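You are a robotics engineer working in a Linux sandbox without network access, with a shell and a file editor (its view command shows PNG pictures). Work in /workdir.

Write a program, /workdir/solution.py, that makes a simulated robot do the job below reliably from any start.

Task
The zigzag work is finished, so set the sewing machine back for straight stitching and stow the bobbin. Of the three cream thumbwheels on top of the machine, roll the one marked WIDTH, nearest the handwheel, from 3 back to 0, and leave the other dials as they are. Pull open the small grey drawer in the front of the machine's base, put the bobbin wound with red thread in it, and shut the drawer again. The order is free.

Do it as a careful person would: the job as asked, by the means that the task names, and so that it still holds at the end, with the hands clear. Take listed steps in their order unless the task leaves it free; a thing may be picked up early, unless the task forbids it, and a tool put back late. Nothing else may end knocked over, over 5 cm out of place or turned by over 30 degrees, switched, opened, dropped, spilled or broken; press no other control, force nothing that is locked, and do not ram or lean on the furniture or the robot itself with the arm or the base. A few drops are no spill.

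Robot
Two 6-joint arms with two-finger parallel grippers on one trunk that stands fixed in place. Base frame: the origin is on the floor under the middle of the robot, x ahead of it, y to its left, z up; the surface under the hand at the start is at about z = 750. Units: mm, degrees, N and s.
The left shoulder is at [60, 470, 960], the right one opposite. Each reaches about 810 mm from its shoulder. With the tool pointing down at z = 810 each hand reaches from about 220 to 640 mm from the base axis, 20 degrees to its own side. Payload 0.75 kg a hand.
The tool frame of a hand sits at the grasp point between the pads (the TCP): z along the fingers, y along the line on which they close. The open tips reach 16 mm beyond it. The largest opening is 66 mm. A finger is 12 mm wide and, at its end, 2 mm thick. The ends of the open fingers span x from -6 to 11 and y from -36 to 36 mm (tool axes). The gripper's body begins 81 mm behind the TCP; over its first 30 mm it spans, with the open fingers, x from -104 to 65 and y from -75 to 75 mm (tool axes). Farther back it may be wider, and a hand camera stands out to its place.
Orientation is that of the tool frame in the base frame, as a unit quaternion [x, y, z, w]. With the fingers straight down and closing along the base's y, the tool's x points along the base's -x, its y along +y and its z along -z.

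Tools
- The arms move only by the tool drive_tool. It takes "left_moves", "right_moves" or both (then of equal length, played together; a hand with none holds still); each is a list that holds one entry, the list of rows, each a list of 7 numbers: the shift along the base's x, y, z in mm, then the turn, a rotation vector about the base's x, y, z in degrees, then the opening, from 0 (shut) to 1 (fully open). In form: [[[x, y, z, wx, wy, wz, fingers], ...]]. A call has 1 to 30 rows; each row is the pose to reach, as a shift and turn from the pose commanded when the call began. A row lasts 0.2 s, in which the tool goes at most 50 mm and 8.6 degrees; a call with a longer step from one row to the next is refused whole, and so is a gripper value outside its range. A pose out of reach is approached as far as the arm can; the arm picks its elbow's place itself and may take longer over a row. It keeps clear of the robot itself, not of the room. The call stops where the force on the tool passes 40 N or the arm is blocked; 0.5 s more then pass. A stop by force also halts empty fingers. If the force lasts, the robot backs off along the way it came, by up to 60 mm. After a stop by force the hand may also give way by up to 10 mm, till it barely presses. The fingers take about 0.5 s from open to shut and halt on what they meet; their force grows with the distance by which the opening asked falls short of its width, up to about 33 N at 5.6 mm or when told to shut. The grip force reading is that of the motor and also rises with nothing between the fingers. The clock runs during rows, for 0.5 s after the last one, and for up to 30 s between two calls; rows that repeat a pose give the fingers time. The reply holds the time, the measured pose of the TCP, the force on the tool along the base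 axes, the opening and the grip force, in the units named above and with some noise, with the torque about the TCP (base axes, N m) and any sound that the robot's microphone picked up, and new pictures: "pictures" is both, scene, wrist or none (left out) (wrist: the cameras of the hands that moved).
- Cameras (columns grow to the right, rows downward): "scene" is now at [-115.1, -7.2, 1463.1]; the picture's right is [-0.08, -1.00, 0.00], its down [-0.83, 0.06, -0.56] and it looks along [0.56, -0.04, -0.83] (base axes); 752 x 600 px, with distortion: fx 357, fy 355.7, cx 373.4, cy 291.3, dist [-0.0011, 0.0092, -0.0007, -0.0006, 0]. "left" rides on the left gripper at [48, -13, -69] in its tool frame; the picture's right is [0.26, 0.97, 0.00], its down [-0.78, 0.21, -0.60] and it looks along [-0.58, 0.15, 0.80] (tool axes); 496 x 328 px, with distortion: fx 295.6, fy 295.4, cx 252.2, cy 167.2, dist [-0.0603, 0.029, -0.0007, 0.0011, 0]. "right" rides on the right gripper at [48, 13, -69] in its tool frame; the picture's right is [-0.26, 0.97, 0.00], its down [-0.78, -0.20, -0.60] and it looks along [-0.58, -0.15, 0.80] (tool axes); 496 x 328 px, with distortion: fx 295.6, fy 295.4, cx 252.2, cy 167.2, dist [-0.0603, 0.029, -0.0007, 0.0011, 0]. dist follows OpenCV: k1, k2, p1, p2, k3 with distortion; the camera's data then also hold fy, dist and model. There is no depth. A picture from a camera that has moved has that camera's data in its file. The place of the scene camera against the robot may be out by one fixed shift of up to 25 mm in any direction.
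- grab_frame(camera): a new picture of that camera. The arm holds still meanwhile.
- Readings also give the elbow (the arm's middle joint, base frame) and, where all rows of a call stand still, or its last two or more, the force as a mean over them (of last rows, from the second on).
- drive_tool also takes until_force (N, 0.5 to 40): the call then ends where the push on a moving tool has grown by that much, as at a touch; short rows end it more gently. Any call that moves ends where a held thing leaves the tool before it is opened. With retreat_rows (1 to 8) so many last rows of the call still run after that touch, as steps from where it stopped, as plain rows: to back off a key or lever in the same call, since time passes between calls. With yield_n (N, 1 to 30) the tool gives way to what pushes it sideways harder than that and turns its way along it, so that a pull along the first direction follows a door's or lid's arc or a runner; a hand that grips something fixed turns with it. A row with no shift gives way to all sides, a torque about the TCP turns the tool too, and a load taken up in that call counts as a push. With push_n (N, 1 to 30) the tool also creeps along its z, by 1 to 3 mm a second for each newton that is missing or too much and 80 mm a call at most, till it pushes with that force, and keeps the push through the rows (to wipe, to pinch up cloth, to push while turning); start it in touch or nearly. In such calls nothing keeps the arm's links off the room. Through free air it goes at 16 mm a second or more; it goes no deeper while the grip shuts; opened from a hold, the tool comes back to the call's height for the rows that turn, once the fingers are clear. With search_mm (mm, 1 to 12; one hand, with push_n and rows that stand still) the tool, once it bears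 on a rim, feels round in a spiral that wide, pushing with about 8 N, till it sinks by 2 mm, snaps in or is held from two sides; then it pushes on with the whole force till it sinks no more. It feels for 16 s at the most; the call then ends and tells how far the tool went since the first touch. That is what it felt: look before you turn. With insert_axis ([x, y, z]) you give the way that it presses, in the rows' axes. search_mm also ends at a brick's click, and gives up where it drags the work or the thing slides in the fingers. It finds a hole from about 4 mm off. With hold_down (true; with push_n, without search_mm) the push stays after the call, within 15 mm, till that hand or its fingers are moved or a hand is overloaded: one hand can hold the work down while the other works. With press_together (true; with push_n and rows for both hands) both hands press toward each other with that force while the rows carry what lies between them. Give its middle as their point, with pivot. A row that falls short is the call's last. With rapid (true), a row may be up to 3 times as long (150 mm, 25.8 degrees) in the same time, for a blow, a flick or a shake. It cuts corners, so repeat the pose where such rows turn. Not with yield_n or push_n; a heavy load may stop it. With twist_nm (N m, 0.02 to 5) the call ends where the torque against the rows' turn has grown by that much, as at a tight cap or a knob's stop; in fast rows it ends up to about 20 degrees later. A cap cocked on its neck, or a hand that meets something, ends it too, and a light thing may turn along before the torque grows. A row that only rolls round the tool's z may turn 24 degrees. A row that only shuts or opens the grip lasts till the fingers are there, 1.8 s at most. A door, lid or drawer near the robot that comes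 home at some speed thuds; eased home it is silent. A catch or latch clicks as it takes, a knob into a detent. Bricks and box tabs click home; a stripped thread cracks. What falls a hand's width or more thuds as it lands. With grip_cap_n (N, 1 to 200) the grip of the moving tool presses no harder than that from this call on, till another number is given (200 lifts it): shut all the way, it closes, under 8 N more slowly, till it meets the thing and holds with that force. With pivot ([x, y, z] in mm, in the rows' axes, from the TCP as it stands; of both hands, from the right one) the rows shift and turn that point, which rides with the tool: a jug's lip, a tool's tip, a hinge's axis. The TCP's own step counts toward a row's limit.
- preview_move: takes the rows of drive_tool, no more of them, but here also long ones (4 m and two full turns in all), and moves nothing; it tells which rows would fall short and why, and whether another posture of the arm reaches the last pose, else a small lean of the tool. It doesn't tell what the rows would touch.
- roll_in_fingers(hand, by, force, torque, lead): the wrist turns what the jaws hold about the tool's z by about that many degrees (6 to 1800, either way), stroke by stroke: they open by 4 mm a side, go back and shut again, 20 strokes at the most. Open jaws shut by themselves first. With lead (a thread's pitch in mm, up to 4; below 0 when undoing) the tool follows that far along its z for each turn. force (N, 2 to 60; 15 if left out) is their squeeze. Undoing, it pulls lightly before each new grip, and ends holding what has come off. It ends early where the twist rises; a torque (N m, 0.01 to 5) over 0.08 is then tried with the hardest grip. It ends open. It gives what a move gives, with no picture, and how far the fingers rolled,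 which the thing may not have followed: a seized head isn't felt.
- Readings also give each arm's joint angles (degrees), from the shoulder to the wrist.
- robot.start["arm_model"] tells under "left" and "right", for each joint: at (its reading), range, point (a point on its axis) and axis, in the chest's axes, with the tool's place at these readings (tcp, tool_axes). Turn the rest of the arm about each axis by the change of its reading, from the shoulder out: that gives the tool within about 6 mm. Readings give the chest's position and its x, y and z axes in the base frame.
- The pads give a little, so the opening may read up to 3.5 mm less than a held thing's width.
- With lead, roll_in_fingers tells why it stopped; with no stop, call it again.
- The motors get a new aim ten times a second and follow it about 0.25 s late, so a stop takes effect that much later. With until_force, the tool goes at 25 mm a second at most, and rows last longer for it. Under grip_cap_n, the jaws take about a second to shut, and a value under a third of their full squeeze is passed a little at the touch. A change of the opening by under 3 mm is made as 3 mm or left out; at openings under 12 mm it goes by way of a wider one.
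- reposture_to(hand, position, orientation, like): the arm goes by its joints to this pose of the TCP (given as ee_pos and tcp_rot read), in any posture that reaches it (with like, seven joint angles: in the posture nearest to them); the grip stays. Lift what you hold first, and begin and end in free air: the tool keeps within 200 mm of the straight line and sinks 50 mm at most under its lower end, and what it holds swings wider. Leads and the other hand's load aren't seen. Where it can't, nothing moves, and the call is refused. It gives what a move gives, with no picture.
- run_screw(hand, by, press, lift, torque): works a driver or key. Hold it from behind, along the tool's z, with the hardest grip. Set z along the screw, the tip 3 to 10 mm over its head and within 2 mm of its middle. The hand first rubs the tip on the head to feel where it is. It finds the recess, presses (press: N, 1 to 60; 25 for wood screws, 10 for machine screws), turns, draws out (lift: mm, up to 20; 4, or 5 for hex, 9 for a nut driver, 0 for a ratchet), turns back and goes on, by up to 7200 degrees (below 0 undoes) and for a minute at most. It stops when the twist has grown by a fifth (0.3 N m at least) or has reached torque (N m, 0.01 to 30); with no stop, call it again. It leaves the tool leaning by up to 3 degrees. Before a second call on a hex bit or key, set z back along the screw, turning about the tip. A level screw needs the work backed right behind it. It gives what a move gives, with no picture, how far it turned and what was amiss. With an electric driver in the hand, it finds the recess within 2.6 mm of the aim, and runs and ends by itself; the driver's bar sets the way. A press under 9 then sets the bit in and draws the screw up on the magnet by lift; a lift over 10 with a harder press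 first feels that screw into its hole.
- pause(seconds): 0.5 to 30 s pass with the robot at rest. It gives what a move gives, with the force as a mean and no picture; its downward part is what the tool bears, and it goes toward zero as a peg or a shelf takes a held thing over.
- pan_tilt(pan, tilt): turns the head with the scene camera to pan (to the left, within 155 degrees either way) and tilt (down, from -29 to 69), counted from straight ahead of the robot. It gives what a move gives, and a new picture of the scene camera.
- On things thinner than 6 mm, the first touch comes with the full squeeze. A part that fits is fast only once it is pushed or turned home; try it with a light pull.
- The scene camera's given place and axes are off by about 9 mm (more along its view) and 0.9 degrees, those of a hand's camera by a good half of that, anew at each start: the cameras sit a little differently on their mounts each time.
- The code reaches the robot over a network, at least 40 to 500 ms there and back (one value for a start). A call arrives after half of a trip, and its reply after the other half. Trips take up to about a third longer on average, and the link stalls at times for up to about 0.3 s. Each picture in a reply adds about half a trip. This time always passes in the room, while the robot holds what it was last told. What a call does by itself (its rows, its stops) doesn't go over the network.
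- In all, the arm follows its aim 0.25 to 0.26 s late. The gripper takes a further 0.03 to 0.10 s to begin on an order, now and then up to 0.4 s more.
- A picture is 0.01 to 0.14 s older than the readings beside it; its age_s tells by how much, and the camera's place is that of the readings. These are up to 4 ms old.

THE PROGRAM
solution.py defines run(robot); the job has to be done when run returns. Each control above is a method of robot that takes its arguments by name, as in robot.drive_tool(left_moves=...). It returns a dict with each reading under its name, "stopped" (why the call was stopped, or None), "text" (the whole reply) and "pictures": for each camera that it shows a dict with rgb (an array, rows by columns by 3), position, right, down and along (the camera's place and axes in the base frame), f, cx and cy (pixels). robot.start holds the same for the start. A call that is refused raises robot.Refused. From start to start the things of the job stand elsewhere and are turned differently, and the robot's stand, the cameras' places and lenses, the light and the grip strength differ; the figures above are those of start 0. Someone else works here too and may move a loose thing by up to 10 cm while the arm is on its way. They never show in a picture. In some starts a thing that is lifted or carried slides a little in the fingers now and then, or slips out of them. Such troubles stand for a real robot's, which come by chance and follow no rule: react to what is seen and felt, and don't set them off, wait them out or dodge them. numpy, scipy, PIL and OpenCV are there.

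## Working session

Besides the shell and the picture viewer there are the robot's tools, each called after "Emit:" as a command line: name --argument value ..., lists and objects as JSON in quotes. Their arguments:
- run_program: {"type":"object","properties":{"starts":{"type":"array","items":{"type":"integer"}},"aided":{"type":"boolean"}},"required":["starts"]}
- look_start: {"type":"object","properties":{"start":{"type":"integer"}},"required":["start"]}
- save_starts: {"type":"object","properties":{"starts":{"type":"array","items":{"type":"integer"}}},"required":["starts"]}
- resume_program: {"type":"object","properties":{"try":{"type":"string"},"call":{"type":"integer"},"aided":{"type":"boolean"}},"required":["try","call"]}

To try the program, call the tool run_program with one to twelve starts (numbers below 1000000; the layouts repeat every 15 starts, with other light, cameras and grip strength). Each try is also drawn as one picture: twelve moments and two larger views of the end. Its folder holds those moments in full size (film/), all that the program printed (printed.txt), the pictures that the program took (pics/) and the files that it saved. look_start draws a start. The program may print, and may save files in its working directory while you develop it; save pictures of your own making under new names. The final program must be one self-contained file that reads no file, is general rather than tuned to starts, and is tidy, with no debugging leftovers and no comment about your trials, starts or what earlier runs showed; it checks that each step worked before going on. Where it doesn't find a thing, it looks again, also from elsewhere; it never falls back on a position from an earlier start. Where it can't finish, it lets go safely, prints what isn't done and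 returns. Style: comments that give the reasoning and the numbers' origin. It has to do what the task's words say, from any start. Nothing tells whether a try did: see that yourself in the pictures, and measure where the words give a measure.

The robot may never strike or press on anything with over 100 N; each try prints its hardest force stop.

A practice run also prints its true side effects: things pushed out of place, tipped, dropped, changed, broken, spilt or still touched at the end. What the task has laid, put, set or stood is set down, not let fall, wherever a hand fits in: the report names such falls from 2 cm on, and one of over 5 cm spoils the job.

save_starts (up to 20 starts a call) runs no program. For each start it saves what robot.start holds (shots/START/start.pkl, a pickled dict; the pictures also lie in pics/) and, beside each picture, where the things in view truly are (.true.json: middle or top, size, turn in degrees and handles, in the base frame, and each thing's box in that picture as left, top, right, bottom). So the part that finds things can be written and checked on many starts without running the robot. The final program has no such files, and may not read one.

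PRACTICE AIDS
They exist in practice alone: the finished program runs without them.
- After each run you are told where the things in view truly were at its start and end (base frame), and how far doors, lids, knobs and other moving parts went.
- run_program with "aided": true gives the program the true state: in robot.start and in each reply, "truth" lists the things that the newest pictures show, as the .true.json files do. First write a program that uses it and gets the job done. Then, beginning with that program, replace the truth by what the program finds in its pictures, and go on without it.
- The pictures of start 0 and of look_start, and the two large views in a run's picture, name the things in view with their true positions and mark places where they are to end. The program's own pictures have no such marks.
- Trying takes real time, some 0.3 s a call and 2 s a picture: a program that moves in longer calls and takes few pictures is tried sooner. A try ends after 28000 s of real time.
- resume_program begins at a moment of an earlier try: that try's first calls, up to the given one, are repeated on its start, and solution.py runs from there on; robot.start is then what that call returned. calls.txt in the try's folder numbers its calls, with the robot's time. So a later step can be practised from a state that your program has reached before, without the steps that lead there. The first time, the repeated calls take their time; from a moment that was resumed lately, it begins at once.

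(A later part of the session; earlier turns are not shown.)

```bash
cd /workdir/dev && ls -la && wc -l p1_vision.py p2_model.py p3_hand.py p4_job.py && cat mk.sh && cat p4_job.py
```

```text
total 183808
drwxr-xr-x 3 agent agent     4096 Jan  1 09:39 .
drwxr-xr-x 8 agent agent     4096 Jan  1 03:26 ..
-rw-r--r-- 1 agent agent     2375 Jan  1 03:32 align.py
-rw-r--r-- 1 agent agent     2833 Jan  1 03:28 base.py
-rw-r--r-- 1 agent agent 61509648 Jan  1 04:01 cd.pkl
-rw-r--r-- 1 agent agent     2315 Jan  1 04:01 cd.py
-rw-r--r-- 1 agent agent     1654 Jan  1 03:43 cf.py
-rw-r--r-- 1 agent agent     1919 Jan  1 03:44 cf2.py
-rw-r--r-- 1 agent agent     2231 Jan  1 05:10 cl.py
-rw-r--r-- 1 agent agent     7867 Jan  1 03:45 cm.pkl
-rw-r--r-- 1 agent agent     4157 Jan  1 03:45 cm.py
-rw-r--r-- 1 agent agent     3129 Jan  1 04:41 dv.py
-rw-r--r-- 1 agent agent     1460 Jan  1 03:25 e1.py
-rw-r--r-- 1 agent agent     1780 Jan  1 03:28 e2.py
-rw-r--r-- 1 agent agent     1318 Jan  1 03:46 e3.py
-rw-r--r-- 1 agent agent     2571 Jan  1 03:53 e4.py
-rw-r--r-- 1 agent agent     2169 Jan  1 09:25 faults.py
-rw-r--r-- 1 agent agent      769 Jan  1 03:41 fr.py
-rw-r--r-- 1 agent agent     1108 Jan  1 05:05 g1.py
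-rw-r--r-- 1 agent agent     1880 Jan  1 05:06 g2.py
-rw-r--r-- 1 agent agent     1076 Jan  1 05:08 g3.py
-rw-r--r-- 1 agent agent      627 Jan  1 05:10 g4.py
-rw-r--r-- 1 agent agent      908 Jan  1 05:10 g5.py
-rw-r--r-- 1 agent agent     1526 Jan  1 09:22 g6.py
-rw-r--r-- 1 agent agent      897 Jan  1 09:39 g7.py
-rw-r--r-- 1 agent agent      624 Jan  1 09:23 h1.py
-rw-r--r-- 1 agent agent     2668 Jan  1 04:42 j1.py
-rw-r--r-- 1 agent agent      352 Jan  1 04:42 j2.py
-rw-r--r-- 1 agent agent      910 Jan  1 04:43 j3.py
-rw-r--r-- 1 agent agent     1956 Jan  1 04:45 j4.py
-rw-r--r-- 1 agent agent      794 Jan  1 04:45 j5.py
-rw-r--r-- 1 agent agent     1606 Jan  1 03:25 kin.py
-rw-r--r-- 1 agent agent     3821 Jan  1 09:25 logwrap.py
-rwxr-xr-x 1 agent agent      282 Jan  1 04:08 mk.sh
-rw-r--r-- 1 agent agent      813 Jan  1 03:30 mont.py
-rwxr-xr-x 1 agent agent      137 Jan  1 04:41 nt.sh
-rw-r--r-- 1 agent agent      462 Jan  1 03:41 o2.py
drwxr-xr-x 5 agent agent     4096 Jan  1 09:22 old
-rw-r--r-- 1 agent agent     2245 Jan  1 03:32 ortho.py
-rw-r--r-- 1 agent agent    10637 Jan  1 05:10 p1_vision.py
-rw-r--r-- 1 agent agent     6398 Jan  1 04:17 p2_model.py
-rw-r--r-- 1 agent agent     8876 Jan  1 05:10 p3_hand.py
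-rw-r--r-- 1 agent agent    22439 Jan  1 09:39 p4_job.py
-rw-r--r-- 1 agent agent      242 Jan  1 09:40 plan.py
-rw-r--r-- 1 agent agent      463 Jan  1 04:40 rp.py
-rw-r--r-- 1 agent agent 63209073 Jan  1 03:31 sfm.pkl
-rw-r--r-- 1 agent agent     4601 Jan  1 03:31 sfm.py
-rw-r--r-- 1 agent agent 63209104 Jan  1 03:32 sfm2.pkl
-rw-r--r-- 1 agent agent      845 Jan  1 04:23 sh.py
-rwxr-xr-x 1 agent agent      390 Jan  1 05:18 sm.sh
-rw-r--r-- 1 agent agent      687 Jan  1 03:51 t1.py
-rw-r--r-- 1 agent agent      901 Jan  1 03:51 t2.py
-rw-r--r-- 1 agent agent      864 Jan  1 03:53 t3.py
-rw-r--r-- 1 agent agent     1933 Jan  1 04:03 t4.py
-rw-r--r-- 1 agent agent      561 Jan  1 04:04 t5.py
-rw-r--r-- 1 agent agent      707 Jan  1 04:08 t6.py
-rw-r--r-- 1 agent agent      852 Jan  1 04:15 t7.py
-rw-r--r-- 1 agent agent     1216 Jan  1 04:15 t8.py
-rw-r--r-- 1 agent agent      510 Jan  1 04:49 t9.py
-rw-r--r-- 1 agent agent     1017 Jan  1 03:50 w1.py
  212 p1_vision.py
  116 p2_model.py
  183 p3_hand.py
  437 p4_job.py
  948 total
#!/bin/sh
cd /workdir/dev
if [ "$1" = final ]; then cat p0_head.py p1_vision.py p2_model.py p3_hand.py p4_job.py > ../solution.py
else cat p1_vision.py p2_model.py p3_hand.py p4_job.py logwrap.py > ../solution.py; fi
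python3 -c "import ast;ast.parse(open('../solution.py').read())"


# ---------------------------------------------------------------- the job

REST = vec(300, 470, 1142)  # the left fingertips out of the way and out of the head camera's view
LANE_X = -175.0  # in the machine's frame: here the gripper passes the machine's front in any attitude
PULL = 87.0  # of the drawer's 95 mm of travel
AJAR = 2.5  # the pictures tell how far out the drawer is to about 1.5 mm
FETCH = 130 * Y  # from beside the drawer to past the machine's end
ROOMY = 12.0  # mm round the gripper: twice what its true place is off by
LEVEL_GRIP = 4.0  # fingertips over the ground: clear of it, with the pads on 8 of the bobbin's 12 mm

# Points on the gripper in the tool's frame: fingertips, the fingers' widest part, their rail,
# the camera, the bracket opposite, the wrist.
GRIPPER = np.array([
    *itertools.product((0, 9), (-23, 23), (16,)), *itertools.product((-26, 26), (-49, 49), (-42,)),
    *itertools.product((-24, 24), (-77, 77), (-76, -98)), *itertools.product((65,), (-25, 25), (-60, -82)),
    *itertools.product((-108,), (-30, 30), (-98, -140)),
    *itertools.product((-35, 35), (-35, 35), (-150, -200, -250, -300))], float)
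# Boxes by two corners: the machine's base, pillar, needle and upper arm; the drawer and its handle.
MACHINE_BOXES = np.array([[(-80, -197, 0), (80, 197, 72)], [(-77, -215, 0), (64, -46, 305)],
                          [(-30, -46, 0), (64, 165, 305)], [(-62, -46, 174), (64, 186, 305)]])
DRAWER_BOXES = np.array([[(15, -65, -39), (140, 65, 23)], [(-3, -25, -39), (15, 25, 3)]])
ROBOT_PLATE = np.array([[(-200, -700, 0), (180, 700, 833)]])  # in the base frame


def room(points, boxes):
    """The least distance of the points from the boxes; below 0 if one is inside."""
    outside = np.maximum(boxes[:, :1] - points, points - boxes[:, 1:])
    return (np.linalg.norm(outside.clip(0), axis=2) + outside.max(axis=2).clip(None, 0)).min()


def aslant_over(place, axes):
    """Where the fingertips are when their camera sees a place from 175 mm and aslant: the red
    thread shows only from 35 degrees off the plumb.  The picture ends 7 degrees off the fingers."""
    slant = max(math.radians(35), math.radians(20) - math.asin(axes[2, 0]))
    camera = place + 175 * (math.cos(slant) * Z + math.sin(slant) * unit(axes[:, 0] * (1, 1, 0)))
    return camera + axes @ (TIP - (48, 0, -69))


class Job:
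    def __init__(self, robot):
        self.robot = robot
        self.hands = [Hand(robot, "left"), Hand(robot, "right")]
        self.busy = None  # the hand that is away from its rest
        self.rolled = 0  # to which side it has rolled on its way out
        self.machine = Frame()  # as the hand that looked last has it
        self.machine_from_head = Frame()
        self.shut = None  # the shut drawer, as the hand that works it has it
        self.pulled = 0.0
        self.parted_at = None  # where the bobbin was last in the fingers, in the machine's frame

    def axes(self, yaw=0.0, tilt=0.0, roll=0.0):
        return self.machine.R @ attitude(yaw, tilt, roll)

    def bearing(self, hand, point):
        """The heading from a hand's shoulder to a point; both in the machine's frame."""
        return bearing(point - self.machine.inverse()(hand.shoulder))

    def nearer_hand(self, point):
        return self.hands[0 if self.machine(point)[1] > -20 else 1]

    # ---- to and from the machine

    def gate(self, hand):
        """Half rolled and well clear of the machine; from here the wrist turns the right way."""
        hand.reach(self.machine((-210, hand.sign * 190, 245)), self.axes(0, 10, self.rolled * 90), 25)

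    def start_work(self, hand, rolled=None):
        if self.busy is not hand or rolled:
            self.clear_hands()
            self.busy, self.rolled = hand, rolled or hand.sign
            self.gate(hand)

    def back_off(self, hand, by=50):
        """Draw the fingers out along their length, then come forward into the lane."""
        hand.reach(hand.tip - by * hand.pose.R[:, 2], hand.pose.R, 15)
        x, y, z = self.machine.inverse()(hand.tip)
        hand.reach(self.machine((min(x, LANE_X), y, max(z, 130))), hand.pose.R, 20)

    def clear_hands(self):
        hand = self.busy
        if hand:
            self.back_off(hand)
            if hand.pose.R[:, 0] @ self.machine.R[:, 0] > -0.5:
                self.gate(hand)
            self.busy = None
        for hand in self.hands:
            hand.grip = 1.0
            if np.linalg.norm(hand.tip - REST * (1, hand.sign, 1)) > 40:
                hand.reach(REST * (1, hand.sign, 1), attitude(), 25)

    def let_go(self):
        """After trouble: set a held bobbin down on whatever is under it, and free the fingers."""
        hand = self.busy
        if hand and hand.grip == 0 and hand.gap > 6:
            if hand.gap < 30:
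                hand.drive(np.zeros((25, 6)), push_n=1)
                self.parted_at = self.machine.inverse()(hand.tip)
            hand.set_gap(hand.gap + 16)

    # ---- the head camera

    def scene_views(self):
        """Pictures that show the machine, each with its pose: straight ahead, then turned."""
        self.clear_hands()
        for pan, tilt in ((0, 50), (25, 50), (-25, 50), (0, 35), (10, 60)):
            picture = Picture(self.robot.pan_tilt(pan=pan, tilt=tilt)["pictures"]["scene"])
            within_reach = picture.camera.inverse() @ Frame(t=(500, 0, TABLE_Z))
            seen, agree, count = picture.find(MACHINE, within_reach, (150, 300, 0), 20, Z, 1.5, 2.0)
            if agree > 0.7 and count > 0.6 * len(MACHINE):
                yield picture, seen

    def find_machine(self):
        """Find the machine and tell whether it has shifted; the head's pictures repeat to 2 mm.
        It stands loose, so what the hands have measured on it has to go along with a shift."""
        for picture, seen in self.scene_views():
            found = picture.camera @ seen
            found = Frame(turn(bearing(found.R[:, 0]) * Z), (*found.t[:2], TABLE_Z))
            if np.linalg.norm(found(HANDLE_SHUT) - self.machine_from_head(HANDLE_SHUT)) < 4:
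                return False
            shift = found @ self.machine_from_head.inverse()
            self.machine_from_head, self.machine = found, shift @ self.machine
            if self.shut:
                self.shut = shift @ self.shut
            return True
        raise Trouble("the head camera does not find the sewing machine")

    # ---- the WIDTH wheel

    def zero_width(self):
        """Roll the wheel's rim away from the handwheel with the shut fingertips, up to its stop."""
        self.clear_hands()
        hand = self.busy = self.nearer_hand(WHEEL_AXLE - 100 * Y)
        lean = turn(-hand.sign * 25 * self.machine.R[:, 0])  # the wrist toward its own shoulder
        square = self.axes(0, 22)  # to the sloping top
        axes = lean @ square
        rim = vec(-42.2, -103.5, 297)  # near the end of the slot where the stroke begins

        hand.reach(self.machine((-130, -95 + hand.sign * 30, 365)), lean @ self.axes(0, 12), 10)
        machine = self.machine = hand.look("the machine", MACHINE, self.machine, 50)
        hand.set_gap(0)
        for force in (6, 6, 9, 12, None):
            hand.reach(machine(rim + 8 * Y) - 32 * axes[:, 2], axes, 4)
            machine = hand.look("the WIDTH wheel", WHEEL, machine)
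            angle = wheel_angle(hand.picture(), hand.in_camera(machine))
            if angle is not None and abs(angle) < 2:
                return
            if force is None:
                raise Trouble("the wheel does not come round to 0")
            hand.reach(machine(rim) - 16 * axes[:, 2], axes, 3, 8)
            machine = hand.look("the WIDTH wheel", WHEEL, machine)
            hand.reach(machine(rim) - 7 * axes[:, 2], axes, 2, 8)
            hand.shift(machine(rim) - hand.tip, step=1.5, push=force / 2 * square[:, 2])
            # From 3 to 0 is 22 mm of rim; at the stop the fingertips just slide on.
            hand.shift(machine(rim + 28 * Y) - hand.tip, step=1.5, push=force * square[:, 2])
            hand.shift(-20 * square[:, 2], step=8)  # square off the rim, so as not to roll it back

    # ---- the drawer
    #
    # The camera is turned toward the machine (roll 180): it then sees the handle against the
    # table, and the bracket on the gripper's other side stays clear of the machine.

    def face_handle(self):
        """Stand with the open fingers level with the handle and 6 mm before it."""
        hand = self.nearer_hand(HANDLE_SHUT)
        self.start_work(hand)
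        hand.set_gap(FULL_GAP)
        if self.shut:
            drawer = self.shut.moved(-self.pulled * X)
        else:
            drawer = self.machine.moved(HANDLE_SHUT)
            hand.reach(drawer((-60, 0, 100)), self.axes(0, 40, 180), 10)
            drawer = hand.look("the drawer's handle", HANDLE, drawer, 45)
        for tip, tilt, within, span in (((-25, 0, 45), 25, 5, 20), ((-14, 0, 14), 15, 5, 8),
                                        ((-14, 0, -13), 15, 2, 8)):
            hand.reach(drawer(tip), self.axes(0, tilt, 180), within, 15)
            drawer = hand.look("the drawer's handle", HANDLE, drawer, span)
        if self.shut is None:
            self.shut, self.machine = drawer, drawer.moved(-HANDLE_SHUT)
        self.pulled = -self.shut.inverse()(drawer.t)[0]
        return hand, drawer

    def slide_drawer(self, hand, to, force, step):
        """Take the drawer along its runners with the hand that holds or touches its handle."""
        out, before = -self.machine.R[:, 0], hand.tip
        way = out * np.sign(to - self.pulled)
        try:
            hand.shift(abs(to - self.pulled) * way, step=step, push=force * way)
        finally:
            self.pulled += (hand.tip - before) @ out

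    def leave_handle(self, hand):
        """Let go, and see how far out the drawer is."""
        hand.set_gap(FULL_GAP)
        drawer = self.shut.moved(-self.pulled * X)
        hand.reach(drawer((-14, 0, 14)), hand.pose.R, 8, 12)
        self.pulled = -self.shut.inverse()(hand.look("the drawer's handle", HANDLE, drawer, 12).t)[0]

    def open_drawer(self):
        """Take the U by the outsides of its legs, 51 mm apart, 4 mm before the drawer's front."""
        hand, drawer = self.face_handle()
        hand.reach(drawer((8, 0, -14.3)), self.axes(0, 15, 180), 2.5, 6)
        hand.set_gap(0)
        if not 43 < hand.gap < 53:
            raise Trouble("the fingers have missed the drawer's handle")
        for force in (4, 8, 14, 22):
            if self.pulled < PULL - 4:
                self.slide_drawer(hand, PULL, force, 5)
        self.leave_handle(hand)
        if self.pulled < PULL - 8:
            raise Trouble("the drawer does not come out")

    def shut_drawer(self):
        """Push on the handle with the shut fingers, the last 12 mm at 2.5 mm a second to ease it
        home.  The soft arm presses about 1 N harder for each mm that it is sent beyond."""
        for beyond in (7, 14, 22):
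            hand, drawer = self.face_handle()
            hand.set_gap(0)
            hand.reach(drawer((-8, 0, -13)), hand.pose.R, 2, 2)
            if self.pulled > 16:
                self.slide_drawer(hand, 12, 3, 5)
            self.slide_drawer(hand, -beyond, 3, 0.5)
            hand.shift(-14 * self.machine.R[:, 0], step=4)
            self.leave_handle(hand)
            if self.pulled < AJAR:
                return
        raise Trouble("the drawer does not go fully home")

    def finish(self):
        """The drawer is judged by where its handle was at first, which holds if the machine stayed."""
        self.shut_drawer()
        if self.find_machine():
            raise Trouble("the machine has shifted, so the drawer may be ajar")

    # ---- the bobbin

    def table_views(self):
        """Pictures of the table with the machine's pose in them: the head's, then a hand's closer ones."""
        yield from self.scene_views()
        if self.pulled > AJAR:  # a bobbin fits under the open drawer
            self.shut_drawer()
            yield from self.scene_views()
        for y in (450, 250, 50, -150):
            hand = self.nearer_hand(y * Y)
            if self.busy is not hand:
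                self.clear_hands()
                self.busy = hand
            hand.reach(self.machine((-200, y, 170)), self.axes(), 20)
            yield hand.picture(), hand.in_camera(self.machine)

    def spot_bobbin(self):
        """The bobbin's place in the machine's frame, and whether it stands on a flange.  One that
        has slipped from the fingers may lie on its side."""
        for picture, seen in self.table_views():
            place, upright = find_bobbin(picture, seen, (-20, 50), (220, 600)), True
            if place is None and self.parted_at is not None:
                place, upright = find_bobbin(picture, seen, (-60, self.parted_at[1]), (180, 200), False), False
            if place is not None:
                self.clear_hands()
                return place, upright
        raise Trouble("the red bobbin is not to be seen")

    def pick_axes(self, hand, place, cramped=False):
        """The attitude for a place on the table that leaves the gripper the most room, and that
        room.  The pads stay upright; leaning back by over 20 degrees, the camera sees too flatly.
        At a cramped place the drawer is shut, the wrist may roll to either side, and the bobbin is
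        fetched out.  Otherwise the drawer is open, the wrist stays on the side that it needs there,
        and there has to be room for the look aslant."""
        boxes = np.vstack([MACHINE_BOXES, DRAWER_BOXES + HANDLE_SHUT - (0 if cramped else PULL) * X])
        choices = []
        for aside, tilt in itertools.product(range(25, 336 if cramped else 166, 10), range(-20, 31, 10)):
            axes = attitude(self.bearing(hand, place) + hand.sign * aside, tilt, 180)
            tips = [place + LEVEL_GRIP * Z, place - 50 * axes[:, 2]]
            if cramped:
                tips += [place + 18 * Z + share * FETCH for share in np.linspace(0, 1, 6)]
            else:
                tips += [place + 40 * Z, place + 80 * Z, aslant_over(place, axes)]
            points = np.vstack([tip + (GRIPPER - TIP) @ axes.T for tip in tips])
            free = min(25, room(points, boxes), room(self.machine(points), ROBOT_PLATE))
            far = max(0, hand.stretch(self.machine(tips[-1]), self.machine.R @ axes) - 530)
            choices.append((free - 0.3 * far - 0.1 * abs(tilt - 10) - 0.01 * aside, self.machine.R @ axes, free))
        return max(choices, key=lambda choice: choice[0])[1:]

    def come_over(self, hand, tip, axes):
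        """Turn the tool in the lane, then go in to a place over the table."""
        x, y, _ = self.machine.inverse()(tip)
        self.back_off(hand, 0)
        hand.reach(self.machine((min(x, LANE_X), y, 130)), axes, 20)
        hand.reach(tip, axes, 10)

    def pick(self, hand, place, upright):
        """Make sure by its red that the bobbin is still about there, as someone may move it; take it."""
        axes, _ = self.pick_axes(hand, place)
        self.come_over(hand, aslant_over(self.machine(place), axes), axes)
        seen = find_bobbin(hand.picture(), hand.in_camera(self.machine), place, (45, 45), upright)
        if seen is None:
            raise Trouble("the bobbin is no longer where it was seen")
        if np.linalg.norm(seen - place) > 20 and self.pick_axes(hand, seen)[1] < ROOMY:
            raise Trouble("the bobbin has been moved close to the machine")
        self.grip_bobbin(hand, seen, upright, axes)

    def fetch_out(self, hand, place, upright):
        """Move a bobbin that lies close to the drawer or the machine to where there is room."""
        if self.pulled > AJAR:
            self.shut_drawer()
        axes, free = self.pick_axes(hand, place, cramped=True)
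        if free < 3:
            raise Trouble("there is no room for the gripper where the bobbin lies")
        self.start_work(hand, np.sign(np.cross(self.machine(place) - hand.shoulder, axes[:, 0])[2]))
        self.come_over(hand, self.machine(place) - 50 * axes[:, 2], axes)
        self.grip_bobbin(hand, place, upright, axes)
        goal = self.parted_at = self.machine.inverse()(hand.tip) + FETCH
        hand.reach(hand.tip + 14 * Z, axes, 8, 10)
        hand.reach(self.machine(goal + 14 * Z), axes, 6, 12)
        self.set_down(hand, goal + Z, axes)

    def grip_bobbin(self, hand, place, upright, axes):
        """Go down on the bobbin by sight, along the fingers, and grip it."""
        bobbin = self.machine.moved(place)
        hand.set_gap(44)
        for back, within in ((46, 6), (20, 4), (5, 3)):
            hand.reach(bobbin(LEVEL_GRIP * Z) - back * axes[:, 2], axes, within, 10)
            bobbin = self.resight(hand, bobbin, upright)
        self.machine.t[2] = bobbin.t[2]  # the table's height in this hand's readings
        hand.reach(bobbin(LEVEL_GRIP * Z), axes, 2.5, 4)
        hand.set_gap(0, 15)
        if hand.gap < 6:
            raise Trouble("the fingers have missed the bobbin")

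    def set_down(self, hand, seat, axes):
        """Lower the fingertips to a place in the machine's frame, open them and draw them out."""
        hand.shift(self.machine(seat) - hand.tip, step=3)
        hand.set_gap(hand.gap + 12)
        hand.reach(hand.tip + 30 * Z, axes, 14, 8)

    def resight(self, hand, bobbin, upright):
        picture = hand.picture()
        if upright:
            found = hand.locate(picture, BOBBIN, bobbin, 20, 0.2)
        else:
            seen = find_bobbin(picture, hand.in_camera(bobbin), (0, 0), (20, 20), upright)
            found = None if seen is None else bobbin.moved(seen)
        if found is None:
            raise Trouble("the bobbin is no longer under the fingers")
        return found

    def find_seat(self, hand):
        """Where this hand sets the bobbin down in the open drawer (the fingertips' place in the
        machine's frame), and in which attitude.  Closing across the drawer, the fingers have
        10 mm or more to its walls; for a far drawer the wrist leans toward its shoulder, and the
        seat moves away from the near wall and up by what the lower fingertip then dips."""
        drawer = self.machine.moved(HANDLE_SHUT - self.pulled * X)
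        heading = self.bearing(hand, HANDLE_SHUT)
        for tilt in (10, 15, 20, 25, 30):
            seat = vec(80, -hand.sign * 0.8 * tilt, DRAWER_FLOOR + LEVEL_GRIP + 1 + 0.2 * tilt)
            axes = self.axes(heading, tilt, 180 + heading)
            if hand.stretch(drawer(seat), axes) < 525:
                break
        viewing = turn(-12 * self.machine.R[:, 1]) @ axes  # to see the handle past the drawer's front
        self.start_work(hand)
        hand.set_gap(FULL_GAP)
        hand.reach(drawer((5, 0, 0)) - 85 * hand.sight(viewing), viewing, 10)
        drawer = hand.look("the open drawer", OPEN_DRAWER, drawer, 25)
        self.machine = drawer.moved(self.pulled * X - HANDLE_SHUT)
        self.machine.t[2] = TABLE_Z  # from this far the picture tells the height less well
        return HANDLE_SHUT - self.pulled * X + seat, axes

    def carry(self, hand, seat, axes):
        """Low over the table to the drawer's side, over its 51 mm wall, and down on its floor."""
        x, y, _ = self.machine.inverse()(hand.tip)
        over = vec(seat[0] - 20, seat[1], 70)  # from here the camera passes the machine's front
        try:
            hand.reach(hand.tip + 18 * Z, hand.pose.R, 8, 10)
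            if abs(y - seat[1]) > 130:
                x = over[0] - 25  # a bobbin that slips here can be picked up again
                hand.reach(self.machine((x, y, 22)), hand.pose.R, 10, 15)
                y = seat[1] + math.copysign(125, y - seat[1])
                hand.reach(self.machine((x, y, 25)), axes, 10, 15)
            hand.reach(self.machine((x, y, over[2])), hand.pose.R, 5, 12)
            hand.reach(self.machine(over), axes, 6, 12)
            hand.reach(self.machine(seat + 12 * Z), axes, 3, 10)
            self.set_down(hand, seat, axes)
        finally:
            self.parted_at = self.machine.inverse()(hand.tip)
        hand.reach(self.machine(over), axes, 12, 12)

    def bobbin_in_drawer(self):
        """Look in from the front, 42 degrees off the plumb: steeper, the flange hides the red."""
        hand = self.nearer_hand(HANDLE_SHUT)
        self.start_work(hand)
        self.back_off(hand, 0)
        hand.set_gap(FULL_GAP)
        floor = self.shut.moved((-self.pulled, 0, DRAWER_FLOOR))
        hand.reach(floor((15, hand.sign * 35, 90)), self.axes(-hand.sign * 35, 15), 10)
        return find_bobbin(hand.picture(), hand.in_camera(floor), (68, 0), (40, 52), False) is not None

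    def stow_bobbin(self):
        if self.parted_at is not None and self.pulled > PULL - 8 and self.bobbin_in_drawer():
            return  # it has slipped into the drawer
        place, upright = self.spot_bobbin()
        for _ in range(2):
            if self.pick_axes(self.nearer_hand(place), place)[1] < ROOMY:
                self.fetch_out(self.nearer_hand(place), place, upright)
                place, upright = self.spot_bobbin()
        if self.pulled < PULL - 8:
            self.open_drawer()
        hand = self.nearer_hand(place)
        seat, axes = self.find_seat(hand)
        self.pick(hand, place, upright)
        self.carry(hand, seat, axes)
        if not self.bobbin_in_drawer():
            raise Trouble("the bobbin does not show in the drawer")

    def attempt(self, step, undone, tries=3):
        """Try a step until it works, each time afresh from the hands' rest."""
        for _ in range(tries):
            try:
                step()
                return True
            except (Trouble, self.robot.Refused) as trouble:
                reason = trouble
                with contextlib.suppress(Trouble, self.robot.Refused):
                    self.let_go()
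                    self.find_machine()
        print(f"Not done: {undone}: {reason}")
        return False


def run(robot):
    job = Job(robot)
    if job.attempt(job.find_machine, "nothing of the job"):
        job.attempt(job.zero_width, "WIDTH is not at 0")
        job.attempt(job.stow_bobbin, "the red bobbin is not in the drawer", 7)
        if job.shut:
            job.attempt(job.finish, "the drawer is not shut")
        job.attempt(job.clear_hands, "the hands are not back at rest")
```

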